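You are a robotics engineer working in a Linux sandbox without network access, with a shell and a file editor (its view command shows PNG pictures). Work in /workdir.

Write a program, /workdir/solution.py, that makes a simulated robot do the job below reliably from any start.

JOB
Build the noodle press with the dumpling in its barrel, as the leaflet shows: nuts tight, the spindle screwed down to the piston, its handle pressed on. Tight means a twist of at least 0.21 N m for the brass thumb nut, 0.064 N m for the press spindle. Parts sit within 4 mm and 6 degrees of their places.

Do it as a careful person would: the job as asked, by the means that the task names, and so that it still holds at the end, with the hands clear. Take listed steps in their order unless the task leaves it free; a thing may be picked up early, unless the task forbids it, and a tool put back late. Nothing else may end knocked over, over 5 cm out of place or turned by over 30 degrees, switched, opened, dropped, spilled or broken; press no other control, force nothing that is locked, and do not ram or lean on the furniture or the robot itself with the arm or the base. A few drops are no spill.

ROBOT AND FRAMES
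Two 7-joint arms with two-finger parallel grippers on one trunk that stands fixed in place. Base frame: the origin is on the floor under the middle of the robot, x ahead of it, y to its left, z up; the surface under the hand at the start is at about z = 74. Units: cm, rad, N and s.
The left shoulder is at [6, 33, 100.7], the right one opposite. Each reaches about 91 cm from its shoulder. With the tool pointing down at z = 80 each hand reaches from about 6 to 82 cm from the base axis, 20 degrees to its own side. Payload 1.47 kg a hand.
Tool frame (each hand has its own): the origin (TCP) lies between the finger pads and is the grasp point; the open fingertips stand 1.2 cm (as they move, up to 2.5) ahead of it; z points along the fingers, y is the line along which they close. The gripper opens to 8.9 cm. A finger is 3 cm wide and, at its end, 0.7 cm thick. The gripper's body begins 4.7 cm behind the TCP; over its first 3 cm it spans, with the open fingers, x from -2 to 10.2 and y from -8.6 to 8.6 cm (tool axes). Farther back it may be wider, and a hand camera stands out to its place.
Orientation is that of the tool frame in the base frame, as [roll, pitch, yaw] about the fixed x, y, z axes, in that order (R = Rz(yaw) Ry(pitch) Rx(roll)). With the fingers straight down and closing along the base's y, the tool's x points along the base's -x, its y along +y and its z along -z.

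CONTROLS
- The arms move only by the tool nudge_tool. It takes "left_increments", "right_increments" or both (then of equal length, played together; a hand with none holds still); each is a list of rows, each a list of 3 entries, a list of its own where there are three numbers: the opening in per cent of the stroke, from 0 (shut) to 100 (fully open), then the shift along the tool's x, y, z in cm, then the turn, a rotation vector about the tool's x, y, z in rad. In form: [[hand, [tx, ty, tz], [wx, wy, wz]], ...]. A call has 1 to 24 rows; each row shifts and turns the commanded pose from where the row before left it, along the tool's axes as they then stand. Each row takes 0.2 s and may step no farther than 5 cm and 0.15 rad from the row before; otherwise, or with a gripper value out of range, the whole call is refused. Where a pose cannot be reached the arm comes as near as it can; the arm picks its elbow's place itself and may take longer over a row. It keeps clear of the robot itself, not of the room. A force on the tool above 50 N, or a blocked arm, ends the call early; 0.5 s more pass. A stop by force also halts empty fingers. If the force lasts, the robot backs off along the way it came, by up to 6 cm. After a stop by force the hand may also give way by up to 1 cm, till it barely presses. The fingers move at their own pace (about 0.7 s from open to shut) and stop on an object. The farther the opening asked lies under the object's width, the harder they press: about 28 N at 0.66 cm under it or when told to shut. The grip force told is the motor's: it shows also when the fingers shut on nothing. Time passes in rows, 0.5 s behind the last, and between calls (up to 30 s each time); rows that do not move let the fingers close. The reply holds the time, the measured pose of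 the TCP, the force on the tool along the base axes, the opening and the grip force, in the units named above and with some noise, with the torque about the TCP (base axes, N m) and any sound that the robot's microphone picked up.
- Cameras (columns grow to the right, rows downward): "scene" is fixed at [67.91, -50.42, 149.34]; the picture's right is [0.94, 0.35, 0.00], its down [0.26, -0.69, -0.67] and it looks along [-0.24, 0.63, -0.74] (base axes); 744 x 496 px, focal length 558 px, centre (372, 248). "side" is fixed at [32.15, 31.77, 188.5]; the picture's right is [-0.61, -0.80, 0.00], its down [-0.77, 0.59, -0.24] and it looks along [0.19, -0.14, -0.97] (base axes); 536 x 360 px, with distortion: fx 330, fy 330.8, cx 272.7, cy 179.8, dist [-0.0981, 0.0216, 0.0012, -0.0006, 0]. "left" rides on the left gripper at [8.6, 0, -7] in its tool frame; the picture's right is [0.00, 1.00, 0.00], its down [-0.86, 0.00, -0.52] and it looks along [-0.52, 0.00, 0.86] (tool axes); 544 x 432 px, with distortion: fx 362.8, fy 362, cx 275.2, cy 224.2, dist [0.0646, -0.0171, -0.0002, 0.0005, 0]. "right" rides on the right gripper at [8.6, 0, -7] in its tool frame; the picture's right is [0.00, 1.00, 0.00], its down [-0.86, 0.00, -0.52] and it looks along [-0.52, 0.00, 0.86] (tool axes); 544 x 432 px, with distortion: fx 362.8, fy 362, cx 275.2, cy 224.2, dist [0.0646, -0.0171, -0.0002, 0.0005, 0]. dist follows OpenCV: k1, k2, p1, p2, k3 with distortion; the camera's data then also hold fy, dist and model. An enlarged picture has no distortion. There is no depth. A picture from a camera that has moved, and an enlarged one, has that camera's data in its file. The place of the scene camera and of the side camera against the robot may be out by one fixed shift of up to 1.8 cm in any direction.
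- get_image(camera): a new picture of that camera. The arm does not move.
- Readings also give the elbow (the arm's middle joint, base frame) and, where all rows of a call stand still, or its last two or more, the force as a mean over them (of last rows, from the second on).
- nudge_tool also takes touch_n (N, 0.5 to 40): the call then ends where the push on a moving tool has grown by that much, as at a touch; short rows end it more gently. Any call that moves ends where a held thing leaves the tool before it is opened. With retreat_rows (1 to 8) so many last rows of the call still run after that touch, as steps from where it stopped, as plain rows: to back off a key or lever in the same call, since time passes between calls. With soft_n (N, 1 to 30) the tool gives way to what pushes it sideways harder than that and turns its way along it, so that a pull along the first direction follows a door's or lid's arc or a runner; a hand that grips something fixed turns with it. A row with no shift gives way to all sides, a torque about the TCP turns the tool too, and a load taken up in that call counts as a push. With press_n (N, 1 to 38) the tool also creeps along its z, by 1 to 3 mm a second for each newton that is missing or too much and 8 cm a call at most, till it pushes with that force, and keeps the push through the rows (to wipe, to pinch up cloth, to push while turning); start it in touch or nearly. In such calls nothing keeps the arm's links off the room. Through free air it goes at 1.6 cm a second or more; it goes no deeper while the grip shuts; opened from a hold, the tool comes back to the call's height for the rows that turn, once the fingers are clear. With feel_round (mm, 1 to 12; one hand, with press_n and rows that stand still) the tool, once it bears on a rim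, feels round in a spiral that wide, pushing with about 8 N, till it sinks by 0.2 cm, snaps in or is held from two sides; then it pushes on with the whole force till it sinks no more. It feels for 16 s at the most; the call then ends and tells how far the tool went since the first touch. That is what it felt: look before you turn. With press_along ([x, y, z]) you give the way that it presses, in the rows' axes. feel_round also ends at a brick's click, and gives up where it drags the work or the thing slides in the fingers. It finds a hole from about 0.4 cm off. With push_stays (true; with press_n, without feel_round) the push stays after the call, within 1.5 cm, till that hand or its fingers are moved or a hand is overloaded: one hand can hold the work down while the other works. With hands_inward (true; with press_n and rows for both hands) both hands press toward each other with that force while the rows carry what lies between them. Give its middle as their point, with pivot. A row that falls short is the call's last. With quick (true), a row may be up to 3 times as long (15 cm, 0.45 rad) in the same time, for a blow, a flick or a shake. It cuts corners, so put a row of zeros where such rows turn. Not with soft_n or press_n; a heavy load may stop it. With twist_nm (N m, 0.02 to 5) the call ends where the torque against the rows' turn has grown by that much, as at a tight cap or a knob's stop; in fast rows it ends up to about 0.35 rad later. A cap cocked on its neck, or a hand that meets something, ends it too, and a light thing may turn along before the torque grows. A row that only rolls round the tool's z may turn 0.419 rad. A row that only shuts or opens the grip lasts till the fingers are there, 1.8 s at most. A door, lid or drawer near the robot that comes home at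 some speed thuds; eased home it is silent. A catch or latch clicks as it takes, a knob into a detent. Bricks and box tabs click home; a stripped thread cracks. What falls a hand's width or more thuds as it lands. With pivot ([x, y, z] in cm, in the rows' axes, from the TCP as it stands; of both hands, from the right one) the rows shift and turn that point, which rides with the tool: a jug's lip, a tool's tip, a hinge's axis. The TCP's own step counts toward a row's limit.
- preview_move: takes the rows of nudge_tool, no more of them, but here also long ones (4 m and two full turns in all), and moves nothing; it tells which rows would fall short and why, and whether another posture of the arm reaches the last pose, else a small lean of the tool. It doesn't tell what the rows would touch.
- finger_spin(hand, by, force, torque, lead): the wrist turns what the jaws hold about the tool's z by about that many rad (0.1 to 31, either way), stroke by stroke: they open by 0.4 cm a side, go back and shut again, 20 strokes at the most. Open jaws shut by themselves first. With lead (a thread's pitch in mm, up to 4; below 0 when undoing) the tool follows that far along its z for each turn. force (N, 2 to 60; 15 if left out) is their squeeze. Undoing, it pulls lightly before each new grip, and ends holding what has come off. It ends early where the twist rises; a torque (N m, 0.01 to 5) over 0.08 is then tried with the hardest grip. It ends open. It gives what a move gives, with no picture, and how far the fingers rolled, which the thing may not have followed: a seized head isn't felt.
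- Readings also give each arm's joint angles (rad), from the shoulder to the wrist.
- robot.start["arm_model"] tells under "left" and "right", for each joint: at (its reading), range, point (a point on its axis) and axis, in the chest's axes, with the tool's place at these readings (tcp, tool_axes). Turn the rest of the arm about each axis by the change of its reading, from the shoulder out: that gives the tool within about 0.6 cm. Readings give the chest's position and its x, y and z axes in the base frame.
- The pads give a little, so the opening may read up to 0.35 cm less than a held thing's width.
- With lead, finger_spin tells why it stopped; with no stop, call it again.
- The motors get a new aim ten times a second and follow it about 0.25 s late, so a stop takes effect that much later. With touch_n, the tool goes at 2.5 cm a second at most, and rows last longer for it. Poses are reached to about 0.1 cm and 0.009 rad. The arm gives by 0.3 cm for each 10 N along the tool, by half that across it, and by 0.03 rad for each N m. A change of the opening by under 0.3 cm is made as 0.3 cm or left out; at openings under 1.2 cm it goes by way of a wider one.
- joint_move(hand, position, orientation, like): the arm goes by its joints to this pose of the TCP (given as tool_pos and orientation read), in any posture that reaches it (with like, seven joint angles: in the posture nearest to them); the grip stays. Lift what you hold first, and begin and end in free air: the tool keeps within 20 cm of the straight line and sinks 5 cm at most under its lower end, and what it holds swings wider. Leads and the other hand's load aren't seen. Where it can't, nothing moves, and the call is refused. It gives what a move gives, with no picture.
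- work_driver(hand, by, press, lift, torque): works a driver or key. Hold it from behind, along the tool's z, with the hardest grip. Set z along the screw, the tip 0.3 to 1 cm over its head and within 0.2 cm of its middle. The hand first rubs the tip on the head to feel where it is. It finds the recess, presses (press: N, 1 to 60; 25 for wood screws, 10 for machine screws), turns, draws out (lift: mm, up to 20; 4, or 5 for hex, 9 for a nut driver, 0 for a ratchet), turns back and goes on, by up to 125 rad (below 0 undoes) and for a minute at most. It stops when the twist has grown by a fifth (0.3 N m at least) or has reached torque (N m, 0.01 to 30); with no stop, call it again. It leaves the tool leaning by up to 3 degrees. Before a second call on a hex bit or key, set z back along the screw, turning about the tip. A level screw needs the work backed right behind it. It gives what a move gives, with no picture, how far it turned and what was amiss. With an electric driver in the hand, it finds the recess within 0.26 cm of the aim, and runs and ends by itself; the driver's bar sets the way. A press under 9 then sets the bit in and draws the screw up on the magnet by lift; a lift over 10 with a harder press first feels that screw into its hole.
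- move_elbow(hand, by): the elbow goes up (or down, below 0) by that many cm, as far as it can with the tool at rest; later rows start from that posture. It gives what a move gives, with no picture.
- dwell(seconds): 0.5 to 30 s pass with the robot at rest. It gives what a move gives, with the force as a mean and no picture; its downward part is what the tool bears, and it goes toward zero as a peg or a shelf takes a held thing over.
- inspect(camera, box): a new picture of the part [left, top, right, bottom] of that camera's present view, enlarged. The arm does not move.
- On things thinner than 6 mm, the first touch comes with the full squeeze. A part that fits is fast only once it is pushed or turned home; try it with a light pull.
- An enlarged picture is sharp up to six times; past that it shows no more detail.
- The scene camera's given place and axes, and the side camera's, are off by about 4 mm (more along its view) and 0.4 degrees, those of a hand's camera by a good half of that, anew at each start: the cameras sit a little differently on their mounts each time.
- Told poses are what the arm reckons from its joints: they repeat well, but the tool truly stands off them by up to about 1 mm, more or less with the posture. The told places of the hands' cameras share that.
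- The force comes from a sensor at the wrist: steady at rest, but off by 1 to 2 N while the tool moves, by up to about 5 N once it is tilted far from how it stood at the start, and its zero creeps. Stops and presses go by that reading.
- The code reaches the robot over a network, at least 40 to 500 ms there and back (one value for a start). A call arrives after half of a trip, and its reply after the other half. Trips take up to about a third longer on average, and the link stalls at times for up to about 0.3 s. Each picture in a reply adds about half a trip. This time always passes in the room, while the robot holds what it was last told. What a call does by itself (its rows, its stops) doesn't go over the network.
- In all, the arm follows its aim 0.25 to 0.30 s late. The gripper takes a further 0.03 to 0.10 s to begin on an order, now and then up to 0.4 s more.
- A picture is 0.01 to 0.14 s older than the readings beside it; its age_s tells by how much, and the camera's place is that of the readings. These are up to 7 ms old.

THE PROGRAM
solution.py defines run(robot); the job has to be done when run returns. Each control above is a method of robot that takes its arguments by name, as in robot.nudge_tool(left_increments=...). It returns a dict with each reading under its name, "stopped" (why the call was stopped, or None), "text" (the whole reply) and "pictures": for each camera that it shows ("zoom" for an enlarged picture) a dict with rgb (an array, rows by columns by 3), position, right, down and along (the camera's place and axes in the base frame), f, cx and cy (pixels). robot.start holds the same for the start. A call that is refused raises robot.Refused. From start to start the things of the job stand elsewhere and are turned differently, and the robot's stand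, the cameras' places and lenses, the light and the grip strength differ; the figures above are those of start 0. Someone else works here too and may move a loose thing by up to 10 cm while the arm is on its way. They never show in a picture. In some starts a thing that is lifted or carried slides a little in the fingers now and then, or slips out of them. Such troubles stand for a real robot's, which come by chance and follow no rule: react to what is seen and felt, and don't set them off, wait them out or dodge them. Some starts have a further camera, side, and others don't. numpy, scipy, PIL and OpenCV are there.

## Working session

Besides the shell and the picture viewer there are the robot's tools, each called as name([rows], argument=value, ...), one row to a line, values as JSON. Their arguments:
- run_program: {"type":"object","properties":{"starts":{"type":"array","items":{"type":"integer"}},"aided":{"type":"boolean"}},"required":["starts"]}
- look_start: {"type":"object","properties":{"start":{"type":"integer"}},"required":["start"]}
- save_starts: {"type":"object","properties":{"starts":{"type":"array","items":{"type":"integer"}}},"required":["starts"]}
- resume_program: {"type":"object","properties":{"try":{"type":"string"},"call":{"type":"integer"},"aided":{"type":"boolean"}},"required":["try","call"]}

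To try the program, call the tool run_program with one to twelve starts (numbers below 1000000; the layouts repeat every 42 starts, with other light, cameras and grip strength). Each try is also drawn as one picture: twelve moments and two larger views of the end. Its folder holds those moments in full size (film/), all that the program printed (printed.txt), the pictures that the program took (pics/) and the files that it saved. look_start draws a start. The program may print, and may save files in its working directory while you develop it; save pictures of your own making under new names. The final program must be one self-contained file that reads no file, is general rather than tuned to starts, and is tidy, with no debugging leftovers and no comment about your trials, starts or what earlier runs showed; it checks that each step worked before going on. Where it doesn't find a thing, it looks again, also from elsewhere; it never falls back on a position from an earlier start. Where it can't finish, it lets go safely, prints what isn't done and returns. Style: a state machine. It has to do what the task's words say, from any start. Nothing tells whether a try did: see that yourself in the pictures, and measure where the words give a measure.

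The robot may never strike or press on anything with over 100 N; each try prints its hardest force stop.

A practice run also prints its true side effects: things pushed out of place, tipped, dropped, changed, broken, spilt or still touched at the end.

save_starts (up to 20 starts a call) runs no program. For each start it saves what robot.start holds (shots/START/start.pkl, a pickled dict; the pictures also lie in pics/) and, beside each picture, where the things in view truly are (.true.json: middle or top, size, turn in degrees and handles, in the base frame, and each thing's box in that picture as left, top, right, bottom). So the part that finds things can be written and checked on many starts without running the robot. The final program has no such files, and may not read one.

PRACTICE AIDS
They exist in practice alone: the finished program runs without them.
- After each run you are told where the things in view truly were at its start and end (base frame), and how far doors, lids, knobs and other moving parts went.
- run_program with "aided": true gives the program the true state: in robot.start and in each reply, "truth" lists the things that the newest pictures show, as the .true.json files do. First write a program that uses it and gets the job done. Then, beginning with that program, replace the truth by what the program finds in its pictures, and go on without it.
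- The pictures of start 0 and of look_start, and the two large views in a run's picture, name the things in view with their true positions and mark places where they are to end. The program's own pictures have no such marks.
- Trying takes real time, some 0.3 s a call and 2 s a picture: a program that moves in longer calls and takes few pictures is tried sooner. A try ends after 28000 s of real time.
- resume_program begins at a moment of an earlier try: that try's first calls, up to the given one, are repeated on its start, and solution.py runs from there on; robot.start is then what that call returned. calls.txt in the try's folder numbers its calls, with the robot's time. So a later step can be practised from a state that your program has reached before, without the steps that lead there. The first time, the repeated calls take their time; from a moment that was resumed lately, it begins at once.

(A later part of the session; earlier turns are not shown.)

```bash
cd /workdir && cat src/c_vision.py
```

```text
# ------------------------------------------------------------------------------ vision

CAMERA = np.array([8.6, 0.0, -7.0])      # a hand camera's place in the tool frame
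SIGHT = np.array([-0.516, 0.0, 0.856])   # and the way it looks
FAINT, LIKELY, CLEAR = 0.27, 0.36, 0.45  # the likeness of a part that may be there, that is, and that is in plain view


def fingertip(width):
    """How far the fingertips stand ahead of the TCP at an opening."""
    return math.sqrt(5.5 ** 2 - (width / 2 - 0.9) ** 2) - 3.0


def hand_boxes(width):
    """The hand as boxes in the tool frame, [lowest corner, highest corner]; fingers first."""
    end, half = fingertip(width), width / 2
    knuckle = min(half + 5.3, 0.27 * width + 6.2)
    finger = [[(-1.5, half, end - 1), (1.5, half + 0.7, end)],
              [(-1.5, half, end - 4.2), (1.5, half + 1.5, end - 1)],
              [(-1.2, half + 0.3, end - 6), (1.2, half + 2.8, end - 3.0)],
              [(-0.7, half + 1, end - 10), (0.7, knuckle, end - 5.5)]]
    mirrored = [[(lo[0], -hi[1], lo[2]), (hi[0], -lo[1], hi[2])] for lo, hi in finger]
    return np.array(finger + mirrored + [
        [(-2.6, -5.1, -8), (2.6, 5.1, -4.7)], [(-3.6, -5.1, -16), (3.6, 5.1, -8)],
        [(-5.5, -1.6, -12), (-3.2, 1.6, -8.4)], [(-5, -5, -30), (5, 5, -16)],
        [(3.6, -0.5, -13), (7.1, 0.5, -10)], [(7.1, -0.5, -12), (8.5, 0.5, -9)],
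        [(7.6, -1.2, -10), (11, 1.2, -6.7)]], float)


class View:
    """A picture without distortion, its camera's pose, and the hand that carries the camera."""

    def __init__(self, picture, tool, width, mount):
        self.f, self.centre = picture["f"], np.array([picture["cx"], picture["cy"]])
        rgb = np.ascontiguousarray(picture["rgb"], np.uint8)
        if "dist" in picture:
            def matrix(fy):
                return np.array([[self.f, 0, picture["cx"] - 0.5], [0, fy, picture["cy"] - 0.5], [0, 0, 1]])
            maps = cv2.initUndistortRectifyMap(matrix(picture.get("fy", self.f)), np.array(picture["dist"], float),
                                               None, matrix(self.f), rgb.shape[1::-1], cv2.CV_32FC1)
            rgb = cv2.remap(rgb, *maps, cv2.INTER_LINEAR, borderMode=cv2.BORDER_REPLICATE)
        self.rgb = cv2.GaussianBlur(rgb.astype(np.float32), (0, 0), 0.8)
        self.tone = np.sqrt(self.rgb + 4)
        self.size = np.array(rgb.shape[1::-1])
        axes = np.array([picture[key] for key in ("right", "down", "along")], float).T
        self.told = Pose(picture["position"], Rotation.from_matrix(axes).as_matrix())
        self.tool, self.width, self.fields = tool, width, {}
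        self.remount(mount)

    def remount(self, mount):
        """Corrects the camera's pose by a shift and a turn in the tool frame."""
        R, self.mount = self.tool.R, mount.copy()
        self.camera = Pose(self.told.p + R @ mount[:3], rot(R @ mount[3:]) @ self.told.R)

    def at(self, tool):
        """The same camera with the hand elsewhere, to tell what it would show."""
        view = copy.copy(self)
        view.tool, view.camera = tool, tool @ self.tool.inverse() @ self.camera
        return view

    def project(self, points):
        """Pixel coordinates and depths of points."""
        local = self.camera.local(points)
        depth = np.maximum(local[..., 2], 0.1)
        return local[..., :2] * (self.f / depth[..., None]) + self.centre - 0.5, depth

    def normals(self, points, tangents):
        """Unit normals, in the picture, of edges through points."""
        normals = np.cross(self.camera.local(points), tangents @ self.camera.R)[..., :2]
        return normals / (norm(normals, axis=-1, keepdims=True) + 1e-9)

    def shows(self, points):
        """Which points lie in the picture and not behind the fingers."""
        pixels, depth = self.project(points)
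        shown = ((pixels > 9) & (pixels < self.size - 10)).all(-1) & (depth > 1)
        rays = self.tool.local(points) - CAMERA + 1e-9
        for box in hand_boxes(self.width)[:8]:
            low, high = (box[0] - CAMERA) / rays, (box[1] - CAMERA) / rays
            enter, leave = np.minimum(low, high).max(-1), np.maximum(low, high).min(-1)
            shown &= (enter > leave) | (enter > 0.98)
        return shown

    @staticmethod
    def sample(image, pixels):
        found = cv2.remap(image, pixels.reshape(-1, pixels.shape[-2], 2).astype(np.float32), None, cv2.INTER_LINEAR)
        return found.reshape(*pixels.shape[:-1], -1)

    def colours(self, points):
        return self.sample(self.rgb, self.project(points)[0])

    def field(self, blur):
        """The edges' direction at each pixel, as a doubled angle's cosine and sine; zero where none."""
        blur = round(2 ** (round(2 * math.log2(max(blur, 0.7))) / 2), 1)
        if blur not in self.fields:
            tone = cv2.GaussianBlur(self.tone, (0, 0), max(0.3 * blur, 0.3))
            dx, dy = cv2.Sobel(tone, -1, 1, 0, scale=0.125), cv2.Sobel(tone, -1, 0, 1, scale=0.125)
            xx, yy, xy = ((a * b).sum(-1) for a, b in ((dx, dx), (dy, dy), (dx, dy)))
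            tensor = cv2.GaussianBlur(np.dstack([xx - yy, 2 * xy, xx + yy]), (0, 0), blur)
            floor = 2 * np.median(tensor[::4, ::4, 2]) + 0.02 / blur
            self.fields[blur] = tensor[..., :2] / (tensor[..., 2:] + floor)
        return self.fields[blur]

    def agreement(self, pixels, normals, blur):
        """How well the picture's edges run as expected at the pixels: 1 fully, 0 by chance."""
        found = self.sample(self.field(blur), pixels)
        x, y = normals[..., 0], normals[..., 1]
        return found[..., 0] * (x * x - y * y) + found[..., 1] * 2 * x * y

    def nearest_edges(self, pixels, normals, reach):
        """Distances in pixels along the normals to the likeliest edge, and weights for them."""
        steps = np.linspace(-1, 1, 33) * reach[:, None]
        line = pixels[:, None] + steps[..., None] * normals[:, None]
        aside = normals[:, None, ::-1] * [1, -1]
        ahead, behind = (sum(self.sample(self.rgb, line + shift * aside + side * normals[:, None])
                             for shift in (-1.5, 0, 1.5)) / 3 for side in (1, -1))
        strength = norm(ahead - behind, axis=-1) / (2 * np.sqrt(ahead.mean((1, 2)) + 4)[:, None])
        peak = np.zeros(strength.shape, bool)
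        peak[:, 1:-1] = (strength[:, 1:-1] > strength[:, :-2]) & (strength[:, 1:-1] >= strength[:, 2:])
        trust = strength ** 2 / (strength ** 2 + 0.25)
        likely = peak * trust * strength ** 0.3 * np.exp(-2 * np.linspace(-1, 1, 33) ** 2)
        best, rows = np.clip(likely.argmax(1), 1, 31), np.arange(len(pixels))
        before, at, after = (strength[rows, best + k] for k in (-1, 0, 1))
        fine = np.clip((before - after) / (2 * (before - 2 * at + after) - 1e-9), -0.5, 0.5)
        return steps[rows, best] + fine * reach / 16, (peak * trust)[rows, best]


def outline(bodies, view, others=()):
    """The bodies' edges that nothing known hides in a view: points and tangents."""
    found, eye = [], view.camera.p
    for body in bodies:
        points, tangents = body.shape.edges(body.pose.local(eye))
        points, tangents = body.pose(points), tangents @ body.pose.R.T
        shown = visible(points, view, {*bodies, *others} - {body})
        found.append((points[shown], tangents[shown]))
    return tuple(np.concatenate(each) for each in zip(*found))


def visible(points, view, bodies):
    """Which points a view shows past some bodies."""
    shown = view.shows(points)
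    for body in bodies:
        if shown.any():
            shown[shown] = ~screens(body, points[shown], view.camera.p)
    return shown


def screens(body, points, eye):
    """Which points a body hides from eye."""
    points, eye = body.pose.local(points), body.pose.local(eye)
    rays = eye - points + 1e-9
    low, high = (body.shape.skin.min(0) - points) / rays, (body.shape.skin.max(0) - points) / rays
    enter = np.maximum(np.minimum(low, high).max(1), 0.1 / norm(rays, axis=1))
    leave = np.minimum(np.maximum(low, high).min(1), 1)
    near, hidden = enter < leave, np.zeros(len(points), bool)
    if near.any():
        along = np.linspace(enter[near], leave[near], 20).T
        hidden[near] = body.shape.distance(points[near, None] + along[..., None] * rays[near, None]).min(1) < 0
    return hidden


def balance(normals):
    """Weights that let edges of all directions count alike, so that mere stripes score nothing."""
    sector = (np.arctan2(normals[:, 1], normals[:, 0]) * 4 / math.pi).round().astype(int) % 4
    weights = 1 / (np.bincount(sector)[sector] + 4)
    return weights / weights.sum()


def likeness(views, bodies, others=()):
    """How well the views' edges agree with the bodies', up to 1; None where too little shows."""
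    scores = []
    for view in views:
        points, tangents = outline(bodies, view, others)
        if len(points) >= 16:
            (pixels, depth), normals = view.project(points), view.normals(points, tangents)
            scores.append(view.agreement(pixels, normals, 0.05 * view.f / depth.mean()) @ balance(normals))
    return float(np.mean(scores)) if scores else None


class Group:
    """Bodies that move as one, by about `play` along and about the axes of `frame`."""

    def __init__(self, bodies, play, frame=None):
        self.bodies, self.play = bodies, np.array(play, float)
        self.frame = frame or upright(bodies[0].pose.p)
        self.motion = Pose()

    def move(self, amount):
        motion = self.frame @ Pose(amount[:3], rot(amount[3:])) @ self.frame.inverse()
        for body in self.bodies:
            body.pose = motion @ self.motion.inverse() @ body.pose
        self.motion = motion

    def pulls(self, view, points, tangents, reach):
        """How each edge point's error depends on the group's and the camera's motion; errors; weights."""
        points, tangents = self.motion(points), tangents @ self.motion.R.T
        (pixels, depth), normals = view.project(points), view.normals(points, tangents)
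        errors, weights = view.nearest_edges(pixels, normals, np.maximum(reach * view.f / depth, 3))
        across = np.c_[normals, -((pixels - view.centre) * normals).sum(1) / view.f] @ view.camera.R.T
        own = np.c_[across @ self.frame.R, np.cross(points - self.motion(self.frame.p), across) @ self.frame.R]
        mount = -np.c_[across @ view.tool.R, np.cross(points - view.camera.p, across) @ view.tool.R]
        return own, mount, errors * depth / view.f, weights / (0.02 + 0.003 * depth) ** 2


def fit(views, groups, reach, others=(), mount_play=np.zeros(6)):
    """Moves the groups onto the edges within reach in the views.

    With mount_play the camera's pose on the hand is fitted as well, and returned.
    """
    play = np.concatenate([group.play for group in groups] + [mount_play])
    free, x = play > 0, np.r_[np.zeros(6 * len(groups)), views[0].mount if views else np.zeros(6)]
    others = [*others, *(body for group in groups for body in group.bodies)]
    for turn in range(7):
        if turn in (0, 3):
            edges = []
            for (k, group), view in itertools.product(enumerate(groups), views):
                points, tangents = outline(group.bodies, view, others)
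                if len(points):
                    edges.append((k, view, group.motion.local(points), tangents @ group.motion.R))
        if not edges:
            break
        found = []
        for k, view, points, tangents in edges:
            own, mount, errors, weights = groups[k].pulls(view, points, tangents, reach)
            rows = np.zeros((len(own), len(play)))
            rows[:, 6 * k:6 * k + 6], rows[:, -6:] = own, mount
            found.append((rows[:, free], errors, weights))
        rows, errors, weights = (np.concatenate(each) for each in zip(*found))
        step, prior = np.zeros(free.sum()), play[free] ** -2
        for scale in np.array([1, 0.5, 0.3, 0.25]) * reach:
            weight = weights / (1 + ((errors - rows @ step) / scale) ** 2) ** 2
            step = np.linalg.solve(rows.T * weight @ rows + np.diag(prior),
                                   rows.T @ (weight * errors) - prior * x[free])
        x[free] += step
        for k, group in enumerate(groups):
            group.move(x[6 * k:6 * k + 6])
        if mount_play.any():
            for view in views:
                view.remount(x[-6:])
        reach = max(0.6 * reach, 0.12)
    return x[-6:]


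def sample_edges(points, tangents, weights, count):
    """So many of some edge points and their tangents, drawn by weight."""
    few = np.searchsorted(np.cumsum(weights), (np.arange(count) + 0.5) / count)
    return points[few], tangents[few]


def best_move(views, bodies, moves, step, others):
    """That one of some moves, about step apart, after which bodies agree best with the views."""
    turns, shifts = np.array([move.R.T for move in moves]), np.array([move.p for move in moves])
    scores = np.zeros(len(moves))
    for view in views:
        points, tangents = outline(bodies, view, others)
        if len(points):
            points, tangents = sample_edges(points, tangents, balance(view.normals(points, tangents)), 160)
            placed = points @ turns + shifts[:, None]
            pixels, depth = view.project(placed)
            normals = view.normals(placed, tangents @ turns)
            scores += view.agreement(pixels, normals, 0.4 * step * view.f / depth.mean()).mean(1)
    return moves[scores.argmax()]


def track(views, bodies, frame, play, moves, step, doubt, others):
    """Fits bodies where they are believed to be, or after one of some moves if that is better by doubt.

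    Returns their likeness; where they do not show that is zero, and they stay as they were.
    """
    start, best = [body.pose for body in bodies], (FAINT, None)
    for move, handicap in ((Pose(), 0), (best_move(views, bodies, moves, step, others), doubt)):
        for body, pose in zip(bodies, start):
            body.pose = move @ pose
        for reach in (2 * step, 0.25):
            fit(views, [Group(bodies, play, move @ frame)], reach, others)
        score = (likeness(views, bodies, others) or 0) - handicap
        if score > best[0]:
            best = (score, [body.pose for body in bodies])
    for body, pose in zip(bodies, best[1] or start):
        body.pose = pose
    return best[0] if best[1] else 0.0


def follow_sliding(views, bodies, step, count, others):
    """Tracks bodies that may have slid on their support, by up to count steps each way."""
    frame, has_yaw = upright(bodies[0].pose.p), bool(bodies[0].shape.period or bodies[0].is_toppled)
    shifts, turn = np.arange(-count, count + 1) * step, step / LEG_CIRCLE * has_yaw
    moves = [frame @ upright([x, y, 0], yaw) @ frame.inverse()
             for x, y, yaw in itertools.product(shifts, shifts, np.unique(np.arange(-3, 4) * turn))]
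    return track(views, bodies, frame, [2 * step, 2 * step, 0, 0, 0, turn / 3], moves, step, 0.02, others)


def follow_leaning(views, body, others):
    """Tracks a body that may have ridden up in its seat and tilted."""
    frame, tilts = upright(body.pose.p), np.linspace(-0.3, 0.3, 31)
    moves = [frame @ Pose(lift * UP, rot([x, y, 0])) @ frame.inverse()
             for x, y, lift in itertools.product(tilts, tilts, (0, 0.5, 1))]
    return track(views, [body], frame, [0.3, 0.3, 0.3, 0.04, 0.04, 0], moves, 0.4, 0.02, others)


def grid(centre, span, step, z):
    """Level points within span of centre, as rows by columns."""
    xs, ys = (middle + np.arange(-half, half + step / 2, step) for middle, half in zip(centre, span))
    return np.stack(np.broadcast_arrays(xs[:, None], ys, z), -1)


def grid_scores(views, kind, rest, places, yaws, step):
    """For each place and yaw, how well a part that rests there in pose `rest` agrees with the views."""
    @functools.cache
    def edges(slant, bearing):
        towards = rot(bearing * UP) @ rot([0, slant, 0])
        points, tangents = shape.edges(rest.local(35 * towards[:, 2]))
        points, tangents = rest(points), tangents @ rest.R.T
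        return sample_edges(points, tangents, balance(tangents @ towards), 40)

    shape, total, count = SHAPES[kind], np.zeros((len(places), len(yaws))), np.zeros(len(places))
    is_round, is_lying = len(yaws) == 1, abs(rest.R[2, 2]) < 0.99
    for view in views:
        rays = view.camera.p - places
        slants = np.round(np.arctan2(norm(rays[:, :2], axis=1), rays[:, 2]) / 0.25) * 0.25 * (is_round or is_lying)
        shown = view.shows(places + rest(shape.middle)[2] * UP)
        for slant in np.unique(slants[shown]):
            some = np.flatnonzero(shown & (slants == slant))
            blur = 0.5 * step * view.f / norm(rays[some], axis=1).mean()
            for k, yaw in enumerate(yaws):
                points, tangents = edges(slant, round(wrap(heading(rays[some].mean(0)) - yaw) * 3) / 3 * is_lying)
                turns = np.arctan2(rays[some, 1], rays[some, 0]) if is_round else np.array([yaw])
                turns = rot(turns[:, None] * UP).transpose(0, 2, 1)
                placed = places[some, None] + points @ turns
                normals = view.normals(placed, tangents @ turns)
                total[some, k] += view.agreement(view.project(placed)[0], normals, blur).mean(1)
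            count[some] += 1
    return total / (count[:, None] + 0.3)


def is_pale(views, body, in_brass=False):
    """Whether the top of a body shows whitish; brass round it makes it darker and yellower."""
    spots = body.middle + [polar(1.2, angle, 1.2) for angle in range(6)]
    red, _, blue = np.median([view.colours(spots) for view in views] or np.zeros((1, 1, 3)), (0, 1))
    brightness, blueness = (10, 0.43) if in_brass else (80, 0.6)
    return red > brightness and blueness * red < blue < 1.25 * red


def brassy_spots(views, centre, span, others):
    """The spot near centre, if any, that looks yellower than the wood in every view that shows it past the others."""
    places = grid(centre, (span, span), 0.4, TRAY + 0.8)
    least = np.full(places.shape[:2], np.inf)
    for view in views:
        red, green, blue = np.moveaxis(np.log(view.colours(places) + 10), -1, 0)
        shown = visible(places.reshape(-1, 3), view, others).reshape(least.shape)
        tint, wood = 2 * green - red - blue, shown & (red > blue + 0.2)
        if wood.any():
            tint = cv2.blur(shown * np.clip(tint - np.median(tint[wood]), 0, 0.4), (4, 4))
            least = np.where(shown, np.minimum(least, tint), least)
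    least = np.nan_to_num(least, posinf=0)
    return list(places[least >= max(least.max(), 0.13)][:1])


def socket_yaw(views, foot):
    """The yaw at which the foot's sockets lie on dark spots."""
    yaws = np.arange(-THIRD / 2, THIRD / 2, 0.01)
    probes = np.array([polar(radius, k * math.pi / 3, 3.2) for radius in (0.25, 1.05) for k in range(6)])
    spots = foot.pose.p + [[polar(LEG_CIRCLE, yaw + k * THIRD) + probes for k in range(3)] for yaw in yaws]
    scores = np.zeros(len(yaws))
    for view in views:
        tone = np.log(view.colours(spots).sum(-1) + 15)
        contrast = np.median(tone[..., 6:], -1) - tone[..., :6].mean(-1)
        scores += (np.clip(contrast, -0.3, 1) * view.shows(spots).all(-1)).sum(1)
    return yaws[scores.argmax()]


def search(views, kind, rest, centre, span, floor, most, others):
    """The likeliest places of a part within span of centre, as (likeness, body).

    The part rests in pose `rest` on floor(places), which is not a number where it cannot be.
    """
    shape = SHAPES[kind]
    period = shape.period if abs(rest.R[2, 2]) > 0.99 else 2 * math.pi
    size = norm(rest(shape.skin)[:, :2], axis=1).max()
    step = min(max(0.4, size / 8), 1.0, min(span) / 15)
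    places, found = grid(centre, span, step, 0).reshape(-1, 3), []
    places[:, 2] = floor(places)
    places = places[~np.isnan(places[:, 2])]
    yaws = np.arange(0, period, step / size) if period else [0.0]
    scores = grid_scores(views, kind, rest, places, yaws, step)
    while len(found) < most and scores.max(initial=0) > 0.08:
        at, turn = np.unravel_index(scores.argmax(), scores.shape)
        scores[norm(places - places[at], axis=1) < 1.5] = 0
        near = grid(places[at], (step, step), step / 3, places[at, 2]).reshape(-1, 3)
        turns = yaws[turn] + np.linspace(-1, 1, 7) * step / size if period else yaws
        fine = grid_scores(views, kind, rest, near, turns, step / 2)
        at, turn = np.unravel_index(fine.argmax(), fine.shape)
        body = Body(kind, upright(near[at], turns[turn]) @ rest)
        seeing = [view for view in views if view.shows(body.middle)]
        if kind == "foot":
            fit(seeing, [Group([body], [0.5, 0.5, 0, 0, 0, 0])], 0.5, others)
            body.pose = upright(body.pose.p, socket_yaw(views, body))
        fit(seeing, [Group([body], [0.5, 0.5, 0, 0, 0, 0.1 * bool(period)])], 0.4, others)
        score = likeness(seeing, [body], others) or 0.0
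        found.append((score if kind != "dumpling" or is_pale(seeing, body) else 0.0, body))
    return found


class Tray:
    """The rectangle of a blue tray."""

    def __init__(self, corners):
        self.pose = upright([*corners.mean(0), 0], wrap(heading(corners[1] - corners[0]), math.pi / 2))
        self.half = np.abs(self.pose.local(np.c_[corners, np.zeros(4)])).mean(0)[:2]
        x, y = self.half - 0.45
        self.rim = self.pose(tube(0, 0, 0, corners=[(x, y), (-x, y), (-x, -y), (x, -y)]).ring(RIM, 0, 0.5)[0])

    def depth(self, points):
        """How far inside the tray points lie."""
        return (self.half - np.abs(self.pose.local(points)[..., :2])).min(-1)


def find_trays(views, centre, span):
    places = grid(centre, span, 0.3, (TRAY + RIM) / 2)
    votes = np.zeros(places.shape[:2])
    for view in views:
        red, _, blue = np.moveaxis(view.colours(places), -1, 0)
        votes += view.shows(places) * np.where(blue > 1.25 * red + 5, 1, -1)
    mask, trays = (votes > 0).astype(np.uint8), []
    for operation, size in ((cv2.MORPH_OPEN, 3), (cv2.MORPH_CLOSE, 11), (cv2.MORPH_OPEN, 7)):
        mask = cv2.morphologyEx(mask, operation, np.ones((size, size), np.uint8))
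    for contour in cv2.findContours(mask, cv2.RETR_EXTERNAL, cv2.CHAIN_APPROX_NONE)[0]:
        if cv2.contourArea(cv2.convexHull(contour)) * 0.3 ** 2 > 300:
            points = places[contour[:, 0, 1], contour[:, 0, 0], :2]
            trays.append(Tray(cv2.boxPoints(cv2.minAreaRect(points.astype(np.float32))).astype(float)))
    return trays
```

```bash
cd /workdir && cat src/d_arm.py src/e_plan.py
```

```text
# -------------------------------------------------------------------------------- arms

STROKE = 8.89   # the fingers' widest opening
STILL = [0.0, 0.0, 0.0]


class Trouble(Exception):
    """Something did not go as planned."""


class NoWay(Trouble):
    """A hand cannot get to a pose without coming too near to something."""


class Link:
    """The robot, its latest readings and the sounds that it has heard."""

    def __init__(self, robot):
        self.robot, self.reply, self.heard = robot, robot.start, set()

    def call(self, control, **arguments):
        try:
            reply = getattr(self.robot, control)(**arguments)
        except self.robot.Refused as refusal:
            raise Trouble(f"{control} was refused: {refusal}") from refusal
        for sounds in re.findall(r"heard: (.*)", reply["text"]):
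            self.heard.update(re.findall(r"\w+", sounds))
        self.reply = {**self.reply, "stopped": None, **reply}
        return self.reply


class Arm:
    """One arm with its hand, its camera and the part that it holds."""

    def __init__(self, link, hand):
        self.link, self.hand, self.side = link, hand, 1 if hand == "left" else -1
        start = link.robot.start
        chest, model = Pose(start["chest position"], np.array(start["chest axes"]).T), start["arm_model"][hand]
        self.zero, self.pivots = np.array(model["at"]), chest(model["point"])
        self.axes = np.array(model["axis"]) @ chest.R.T / norm(model["axis"], axis=1, keepdims=True)
        self.tool = chest @ Pose(model["tcp"], np.array(model["tool_axes"]).T)
        self.shoulder = self.pivots[0]
        self.parking = Pose([*(self.shoulder + polar(46, self.side * 0.6))[:2], 110], tool_axes(self.side * 0.6))
        self.mount = np.zeros(6)    # the correction of the camera's pose
        self.asked = STROKE
        self.load = None            # the held Body
        self.hold = None            # and its pose in the tool frame
        self.last_view = self.view()

    def reading(self, name):
        return self.link.reply[f"{self.hand}_{name}"]

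    @property
    def pose(self):
        return Pose(self.reading("tool_pos"), Rotation.from_euler("xyz", self.reading("orientation")).as_matrix())

    @property
    def width(self):
        return self.reading("width")

    def azimuth(self, point):
        return heading(point - self.shoulder)

    def turn(self, pose):
        """The side that the camera is on, from straight away from the shoulder."""
        return wrap(Pose(R=pose.R * [1, -1, -1]).yaw - self.azimuth(pose.p))

    def joints(self, poses):
        """Joint angles with the elbow up for tool poses; not a number where there are none."""
        p, R = np.array([pose.p for pose in poses]), np.array([pose.R for pose in poses])
        q = np.array([[-self.side * self.azimuth(pose.p), 0.2, 0, 1.8, 0, 1.2, self.side * self.turn(pose)]
                      for pose in poses])
        for _ in range(16):
            turned, shift, lines = np.tile(np.eye(3), (len(q), 1, 1)), np.zeros((len(q), 3)), []
            for pivot, axis, angles in zip(self.pivots, self.axes, (q - self.zero).T):
                pivot, axis = turned @ pivot + shift, turned @ axis
                spin = rot(axis * angles[:, None])
                turned, shift = spin @ turned, np.einsum("nij,nj->ni", spin, shift - pivot) + pivot
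                lines.append((pivot, axis))
            reached = turned @ self.tool.p + shift
            error = np.c_[(p - reached) / 30, rotvec(R @ (turned @ self.tool.R).transpose(0, 2, 1))]
            solved = norm(error, axis=1) < 0.004
            if solved.all():
                break
            rates = np.stack([np.c_[np.cross(axis, reached - pivot) / 30, axis] for pivot, axis in lines], 1)
            rates[:, 2] = 0
            change = np.linalg.solve(rates @ rates.transpose(0, 2, 1) + 3e-4 * np.eye(7), rates @ error[..., None])
            q += change[..., 0] / np.maximum(1, np.abs(change).max(1) / 0.4)
        return np.where(solved[:, None], q, np.nan)

    def slack(self, poses):
        """How far the joints stay from awkward angles at tool poses; below zero where they do not."""
        q = self.joints(poses).T
        return np.nan_to_num(np.min([q[3] - 0.62, 1.5 - np.abs(q[4]), q[5] - 0.2, 2.75 - np.abs(q[6])], 0), nan=-1)

    def between(self, a, b, step=4.0):
        """Poses from a to b, a row apart, turning the way round that the wrist can."""
        yaw = self.turn(b) - self.turn(a) + wrap(self.azimuth(b.p) - self.azimuth(a.p))
        rest = rotvec(a.R.T @ rot(-yaw * UP) @ b.R)
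        count = max(1, math.ceil(max(norm(b.p - a.p) / step, (abs(yaw) + norm(rest)) / 0.14)))
        return [Pose(a.p + t * (b.p - a.p), rot(t * yaw * UP) @ a.R @ rot(t * rest))
                for t in np.arange(1, count + 1) / count]

    def call(self, control, **arguments):
        """Works a control, keeps track of the load, and tells whether the call was cut short."""
        reply = self.link.call(control, **arguments)
        if self.load:
            self.load.pose = self.pose @ self.hold
        return bool(reply["stopped"])

    def nudge(self, steps, **options):
        """Plays (shift, turn) steps; tells whether they were cut short."""
        rows = [[100 * self.asked / STROKE, list(map(float, shift)), list(map(float, turn))] for shift, turn in steps]
        return any(self.call("nudge_tool", **{f"{self.hand}_increments": rows[k:k + 24]}, **options)
                   for k in range(0, len(rows), 24))

    def follow(self, poses, **options):
        steps = [a.inverse() @ b for a, b in zip([self.pose, *poses], poses)]
        return self.nudge([(step.p, rotvec(step.R)) for step in steps], **options)

    def move(self, *goals, step=4.0, **options):
        """Goes through the goals in straight lines, and makes sure that it got there."""
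        stops = [self.pose, *goals]
        stopped = self.follow([pose for a, b in zip(stops, goals) for pose in self.between(a, b, step)], **options)
        for _ in range(2):
            miss = self.pose.inverse() @ goals[-1]
            if norm(miss.p) < 0.25 and norm(rotvec(miss.R)) < 0.02:
                return
            if stopped or norm(miss.p) > 4:
                break
            stopped = self.follow(self.between(self.pose, goals[-1], 1.0))
        if stopped or norm(miss.p) > 1:
            raise Trouble(f"the {self.hand} hand fell short: {self.link.reply['stopped']}")

    def creep(self, shift, touch, step):
        """Shifts the hand until it meets a force; tells whether it did."""
        return self.follow(self.between(self.pose, self.pose + shift, step), touch_n=touch)

    def press_down(self, force):
        self.nudge([(STILL, STILL)] * 12, press_n=force, press_along=(-UP @ self.pose.R).tolist())

    def grip(self, width):
        self.asked = min(max(float(width), 0.0), STROKE)
        self.nudge([(STILL, STILL)])

    def take(self, body):
        self.load, self.hold = body, self.pose.inverse() @ body.pose

    def unwind(self):
        """Goes to the parking place by the joints, which brings the elbow up."""
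        self.move(self.pose + max(0, self.parking.p[2] - self.pose.p[2]) * UP)
        self.call("joint_move", hand=self.hand, position=self.parking.p.tolist(),
                  orientation=Rotation.from_matrix(self.parking.R).as_euler("xyz").tolist(),
                  like=self.joints([self.parking])[0].tolist())

    def view(self):
        """The view in the latest reply."""
        return View(self.link.reply["pictures"][self.hand], self.pose, self.width, self.mount)

    def look(self):
        self.call("get_image", camera=self.hand)
        self.last_view = self.view()
        return self.last_view

    def viewpoint(self, target, turn, lean, distance):
        """The tool pose from which the camera looks at target."""
        R = tool_axes(self.azimuth(target) + rad(turn), rad(lean))
        return Pose(target - R @ (CAMERA + distance * SIGHT), R)


# ---------------------------------------------------------------------------- planning

SAFE = 2.2   # the gap that a travelling hand keeps to everything
IN_HOLDERS = ("leg", "spindle")


class Scene:
    """What is known to stand on the table."""

    def __init__(self):
        self.trays = []
        self.loose = []     # parts that are still to be built in
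        self.press = []     # the foot, and the parts on it in their order
        self.holders = []

    @property
    def bodies(self):
        return self.loose + self.press + self.holders

    def built(self, kind):
        return [body for body in self.press if body.kind == kind]

    def depth(self, points):
        """How far inside a tray points lie."""
        return np.max([tray.depth(points) for tray in self.trays], 0)

    def floor(self, places):
        """The height at which a part comes to lie that falls on places; not a number on the leaflet."""
        on_leaflet = np.max([tray.pose.local(places)[:, 0] - tray.half[0] for tray in self.trays], 0) > 1.5
        on_foot = norm((places - self.press[0].pose.p)[:, :2], axis=1) < 9
        return np.select([self.depth(places) > 0, on_foot, on_leaflet], [TRAY, TABLE + STEPS["dish"].seat, np.nan], TABLE)

    def sunk(self, body):
        """How far a body seems to reach into the trays or the table."""
        return (np.where(self.depth(body.skin) > 1, TRAY, TABLE) - body.skin[:, 2]).max()

    def is_free(self, body, gap):
        """Whether a body keeps that gap to all else that is known; below zero they may touch."""
        others = self.loose + self.press + ([] if body.kind in STANDS else self.holders)
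        return all(norm(a.middle - b.middle) > 1 and a.shape.distance(a.pose.local(b.skin)).min() > gap
                   for other in others if other is not body
                   and norm(other.middle - body.middle) < 25 for a, b in ((body, other), (other, body)))

    def obstacles(self, *but):
        """Points on all but some bodies, on the trays' rims, and on the leaflet that leans behind them."""
        points = [body.skin for body in self.bodies if body not in but]
        for tray in self.trays:
            sheet = grid((15, 0), (15, 40), 2.0, 0).reshape(-1, 3)
            sheet = np.c_[tray.half[0] + 2.5 + 0.45 * sheet[:, 0], sheet[:, 1], TABLE + sheet[:, 0]]
            points += [tray.rim, tray.pose(sheet)]
        return np.concatenate(points or [np.zeros((1, 3))])

    def guides(self, step):
        """The bodies that the step's next part goes on or in."""
        guides, number = self.built(step.guide), len(self.built(step.kind))
        return guides[number:number + 1] if len(guides) == step.count else guides

    def place(self, step):
        """Where the step's next part is let go."""
        foot, guides = self.press[0].pose, self.guides(step)
        middle, yaw = np.mean([guide.top for guide in guides], 0), foot.yaw
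        if step.kind == "leg":
            taken = [round(heading(foot.local(leg.pose.p)) / THIRD) % 3 for leg in self.built("leg")]
            socket = min({0, 1, 2}.difference(taken))
            middle, yaw = foot(CORNERS[socket]), yaw + socket * THIRD
        elif len(guides) == 3:
            yaw += np.mean([wrap(heading(leg.top - middle) - yaw, THIRD) for leg in guides])
        return upright([*middle[:2], foot.p[2] + step.seat], yaw)

    def aims(self, step):
        """The points of the guides that the step's next part meets first."""
        points = np.concatenate([guide.skin for guide in self.guides(step)])
        gaps = SHAPES[step.kind].distance((self.place(step) + step.entry * UP).local(points))
        return points[gaps < gaps.min() + 0.5] + 0.1 * UP

    def spots(self, part):
        """Free places on the trays where a part can be put down, nearest to the press first."""
        places = np.concatenate([tray.pose(grid((0, 0), tray.half - part.shape.radius - 2, 2.5, TRAY).reshape(-1, 3))
                                 for tray in self.trays])
        for body in self.bodies:
            if body is not part:
                places = places[norm((places - body.middle)[:, :2], axis=1) > body.shape.radius + part.shape.radius + 3]
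        return sorted(places, key=lambda place: norm(place - self.press[0].pose.p))


def clearance(points, tool, width):
    """The gap between a hand and the nearest of some points, up to 3 cm."""
    boxes, local = hand_boxes(width), tool.local(points)
    local = local[((local > boxes.min((0, 1)) - 3) & (local < boxes.max((0, 1)) + 3)).all(1)]
    outside = np.maximum(boxes[:, 0, None] - local, local - boxes[:, 1, None])
    return norm(np.maximum(outside, 0), axis=-1).min(initial=3.0)


def lowest(tool, width):
    """The height of a hand's lowest corner."""
    boxes = hand_boxes(width)
    return tool.p[2] + (boxes * tool.R[2]).min(1).sum(1).min()


def room(arm, points, tool):
    """The gap round a hand and its load at a tool pose, up to 3 cm."""
    gaps = [clearance(points, tool, arm.width), lowest(tool, arm.width) - TRAY]
    if arm.load:
        shape, pose = arm.load.shape, tool @ arm.hold + -STEPS[arm.load.kind].sag * UP
        local = pose.local(points)
        local = local[((local > shape.skin.min(0) - 3) & (local < shape.skin.max(0) + 3)).all(1)]
        gaps += [shape.distance(local).min(initial=3.0), pose(shape.skin)[:, 2].min() - TRAY]
    return min(gaps)


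def lookout(arm, tools, aims, scene):
    """The tool pose from which a hand sees the most of some points, the earlier ones preferred."""
    points, others = scene.obstacles(arm.load), [body for body in scene.press if body is not arm.load]
    best = (-math.inf, None)
    for k, (tool, slack) in enumerate(zip(tools, arm.slack(tools))):
        if slack > 0 and room(arm, points, tool) > SAFE:
            load = [Body(arm.load.kind, tool @ arm.hold)] if arm.load else []
            worth = visible(aims, arm.last_view.at(tool), others + load).mean() - 0.2 * k / len(tools)
            best = max(best, (worth, tool), key=first)
    return best[1]


def route(arm, goal, scene):
    """Poses that take an arm and its load up, across and down to goal, clear of everything."""
    start, gap = arm.pose, functools.partial(room, arm, scene.obstacles(arm.load))

    @functools.cache
    def passable(a, b, margin):
        poses = [a, *arm.between(a, b, 1.8 * margin)]
        if norm((a.p - b.p)[:2]) < 1 and norm(rotvec(a.R.T @ b.R)) < 0.1:
            margin = min(gap(a), gap(b), margin) - 0.4
        return all(gap(pose) >= margin for pose in poses) and (arm.slack(poses[1:]) > -0.15).all()

    rises = (0, 2, 5, 9, 13, 18, 24)
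    line = arm.between(start, goal, 1.0)
    middle = line[len(line) // 2]
    inward = polar(1, arm.azimuth(middle.p) + math.pi)
    vias = [[middle + pull * inward + (z - middle.p[2]) * UP] for pull in (0, 10, 20) for z in (96, 102, 107, 113)]
    ways = [[up, *via, over, goal] for up, via, over in itertools.product(
        [start + rise * UP for rise in rises], [[], *vias], [goal + rise * UP for rise in rises])]
    ways.sort(key=lambda way: norm(np.diff([pose.p for pose in [start, *way]], axis=0), axis=1).sum())
    for margin, way in itertools.product((SAFE, SAFE / 2), ways):
        if all(passable(a, b, margin) for a, b in zip([start, *way], way)):
            return way
    raise NoWay(f"the {arm.hand} hand finds no free way")


@dataclass
class Grasp:
    """A tool pose in a part's frame. Grasps of one family hold the part alike."""
    pose: Pose
    lean: float
    facing: float
    family: tuple
    back: float     # how far along its axis the hand comes in

    def near(self, pose):
        """The tool pose before the hand comes in on a part in that pose."""
        return pose @ self.pose @ Pose(-self.back * UP)


def grasps(step, leans):
    """The ways to hold a step's part."""
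    shape, reach = SHAPES[step.kind], fingertip(step.width)
    period = 90 if step.kind == "leg" else round(math.degrees(shape.period)) or 15
    facings = {"plate": range(30, 360, 60), "handle": (90, 270)}.get(step.kind, range(0, 360, 15))
    inset = min(1.5, step.overlap / 2)
    for lean, facing in itertools.product(leans, facings):
        R = tool_axes(rad(facing), rad(lean))
        pads = (step.tips - inset * R[2, 2] + 1.5 * abs(R[2, 0])) * UP
        if step.kind == "plate":
            pads = pads + polar(3.93, rad(facing + (90 if facing % 120 == 90 else -90)))
        elif step.kind == "dish":
            R = tool_axes(rad(facing), roll=-math.copysign(DISH_WALL, lean))
            pads = polar(4.26, heading(-R[:, 2]), step.tips) - inset * R[:, 2]
        yield Grasp(Pose(pads - (reach - inset) * R[:, 2], R), lean, rad(facing), (lean, facing % period), step.back)


def side_grasps(step, lying, turn):
    """The ways to hold a part that lies in that pose, such that the hand can tip it up by turn degrees."""
    for facing, lean, aside in itertools.product((0, 180), range(-35, 56, 10), (0, 0.6, -0.6, 1.25, -1.25)):
        R = tool_axes(rad(facing), rad(lean))
        pads = lying((step.tips + step.overlap / 2) * UP) + aside * R[:, 0]
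        depth = min(step.overlap / 2, (pads[2] - 1.5 * abs(R[2, 0]) - 0.2) / -R[2, 2])
        if depth > 0.2 and -35 <= lean + (-turn if facing else turn) <= 55:
            tool = Pose(pads + (depth - fingertip(step.width)) * R[:, 2], R)
            cost = abs(lean) / 60 + 0.4 * abs(aside) + 2 * max(0.5 - depth, 0)
            yield cost, Grasp(lying.inverse() @ tool, lean, 0.0, (facing, lean), step.back)


def efforts(arm, step, tools, points, above):
    """How hard it is for an arm to come in to tool poses and to rise that far; infinite where it cannot."""
    ways, costs = [[tool, tool @ Pose(-step.back * UP), tool + above * UP] for tool in tools], []
    for (tool, near, _), slack in zip(ways, arm.slack(sum(ways, [])).reshape(-1, 3).min(1)):
        gap = min(clearance(points, each, step.opening) for each in (tool, near)) if slack > 0 else 0
        cost = (3 * max(0.5 - slack, 0) + 2 * max(1.2 - gap, 0) - 0.2 * gap
                + 0.15 * abs(arm.turn(tool)) + 0.01 * norm(tool.p - arm.shoulder))
        costs.append(cost if gap > 0.15 else math.inf)
    return np.array(costs)


def easiest(arm, step, pose, points, above):
    """For each family, the arm's easiest (cost, grasp) on a part in a pose, also when that far above it."""
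    options, best = list(grasps(step, step.leans)), {}
    for grasp, cost in zip(options, efforts(arm, step, [pose @ grasp.pose for grasp in options], points, above)):
        cost += abs(grasp.lean) / 30
        if cost < best.get(grasp.family, (math.inf,))[0]:
            best[grasp.family] = (cost, grasp)
    return best


@dataclass(eq=False)
class Plan:
    """An arm takes a part with one grasp, so that it has the other where it lets go."""
    arm: Arm
    take: Grasp
    put: Grasp
    spot: Pose = None   # where the part is put down; None: it goes on the press

    def tool(self, place):
        """The tool pose that brings the held part to a place."""
        return place @ upright(yaw=self.put.facing - self.take.facing) @ self.arm.hold.inverse()


def bad_luck(failed, arm, family):
    """The cost of trying again what has failed."""
    return 0.4 * sum(plan.arm is arm and plan.take.family == family for plan in failed)


def plan_for(arms, step, part, scene, failed):
    """The easiest way to get a part to the press, by way of a free spot if no arm reaches both."""
    def pairs(takes, puts):
        return [(takes[arm][family][0] + puts[arm][family][0] + bad_luck(failed, arm, family),
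                 arm, takes[arm][family][1], puts[arm][family][1])
                for arm in takes for family in takes[arm].keys() & puts[arm].keys()]

    def options(pose, above):
        return {arm: easiest(arm, step, pose, points, above) for arm in arms}

    points, place = scene.obstacles(part, *scene.built("barrel")), scene.place(step)
    over = max(body.top[2] for body in scene.press) + SAFE - place.p[2] if step.kind != "leg" else 6
    takes, puts = options(part.pose, 6 + step.sag), options(place, over + step.sag)
    if direct := pairs(takes, puts):
        return Plan(*min(direct, key=first)[1:])
    for spot in scene.spots(part)[:40:2] if step.kind not in IN_HOLDERS else ():
        spot = upright(spot, part.pose.yaw)
        there = options(spot, 6)
        if pairs(there, puts) and (relays := pairs(takes, there)):
            return Plan(*min(relays, key=first)[1:], spot)
    raise Trouble(f"no hand can bring the {step.kind} to the press")


def plan_righting(arms, step, part, scene, failed):
    """The easiest way to put a toppled part down so that it falls upright, else to lay it handier.

    One that is upside down is first laid on its side.
    """
    tilt, places, around = part.pose.tilt, scene.spots(part), np.arange(12) * math.pi / 6
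    lying, (tip, spins) = part.shape.resting(tilt), (90, around) if tilt > 2.8 else (70, [0.0])
    part.pose = Pose(part.pose.p, rot(heading(part.pose.R[:, 2]) * UP) @ lying.R)
    stands = [upright(place, yaw) for place in places[::len(places) // 16 + 1] for yaw in around]
    here, there = scene.obstacles(), scene.obstacles(part)
    handy = min(side_grasps(step, lying, tip), key=first)[1]
    for turn in (tip, 0) if stands else ():
        spots, options = [stand @ part.shape.resting(tilt - rad(turn)) for stand in stands], []
        for arm, (cost, put) in itertools.product(arms, side_grasps(step, lying, turn)):
            takes = [replace(put, pose=upright(yaw=spin) @ put.pose, facing=spin) for spin in spins]
            taking = efforts(arm, step, [part.pose @ take.pose for take in takes], here, 6)
            cost += max(TRAY - lowest(spots[0] @ put.pose, step.width), 0) + bad_luck(failed, arm, put.family)
            options.append((cost + taking.min(), arm, takes[taking.argmin()], put))
        for _, arm, take, put in sorted((each for each in options if each[0] < math.inf), key=first)[:8]:
            putting = sum(efforts(arm, step, [spot @ grasp.pose for spot in spots], there, 6)
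                          for grasp in ([put] if turn else [put, handy]))
            if putting.min() < math.inf:
                return Plan(arm, take, put, spots[putting.argmin()])
    raise Trouble(f"no hand can stand the {step.kind} up again")


def plan_strokes(arms, step, pose, points):
    """The arm that turns a threaded part the farthest in a stroke, and its grasps from start to end."""
    for lean in (0, 5, 10, 15):
        runs = []
        for arm in arms:
            options = sorted(grasps(step, [lean]), key=lambda grasp: -arm.turn(pose @ grasp.pose))
            tools = [pose @ grasp.pose for grasp in options]
            slacks = np.minimum(arm.slack(tools), arm.slack([grasp.near(pose) for grasp in options]))
            usable = [slack > 0 and clearance(points, tool, step.opening) > 0.5 for slack, tool in zip(slacks, tools)]
            runs += [(arm, [grasp for _, grasp in run])
                     for good, run in itertools.groupby(zip(usable, options), first) if good]
        arm, run = max(runs, key=lambda each: len(each[1]), default=(None, []))
        if len(run) > 5:
            return arm, run
    raise Trouble(f"no hand can turn the {step.kind}")
```

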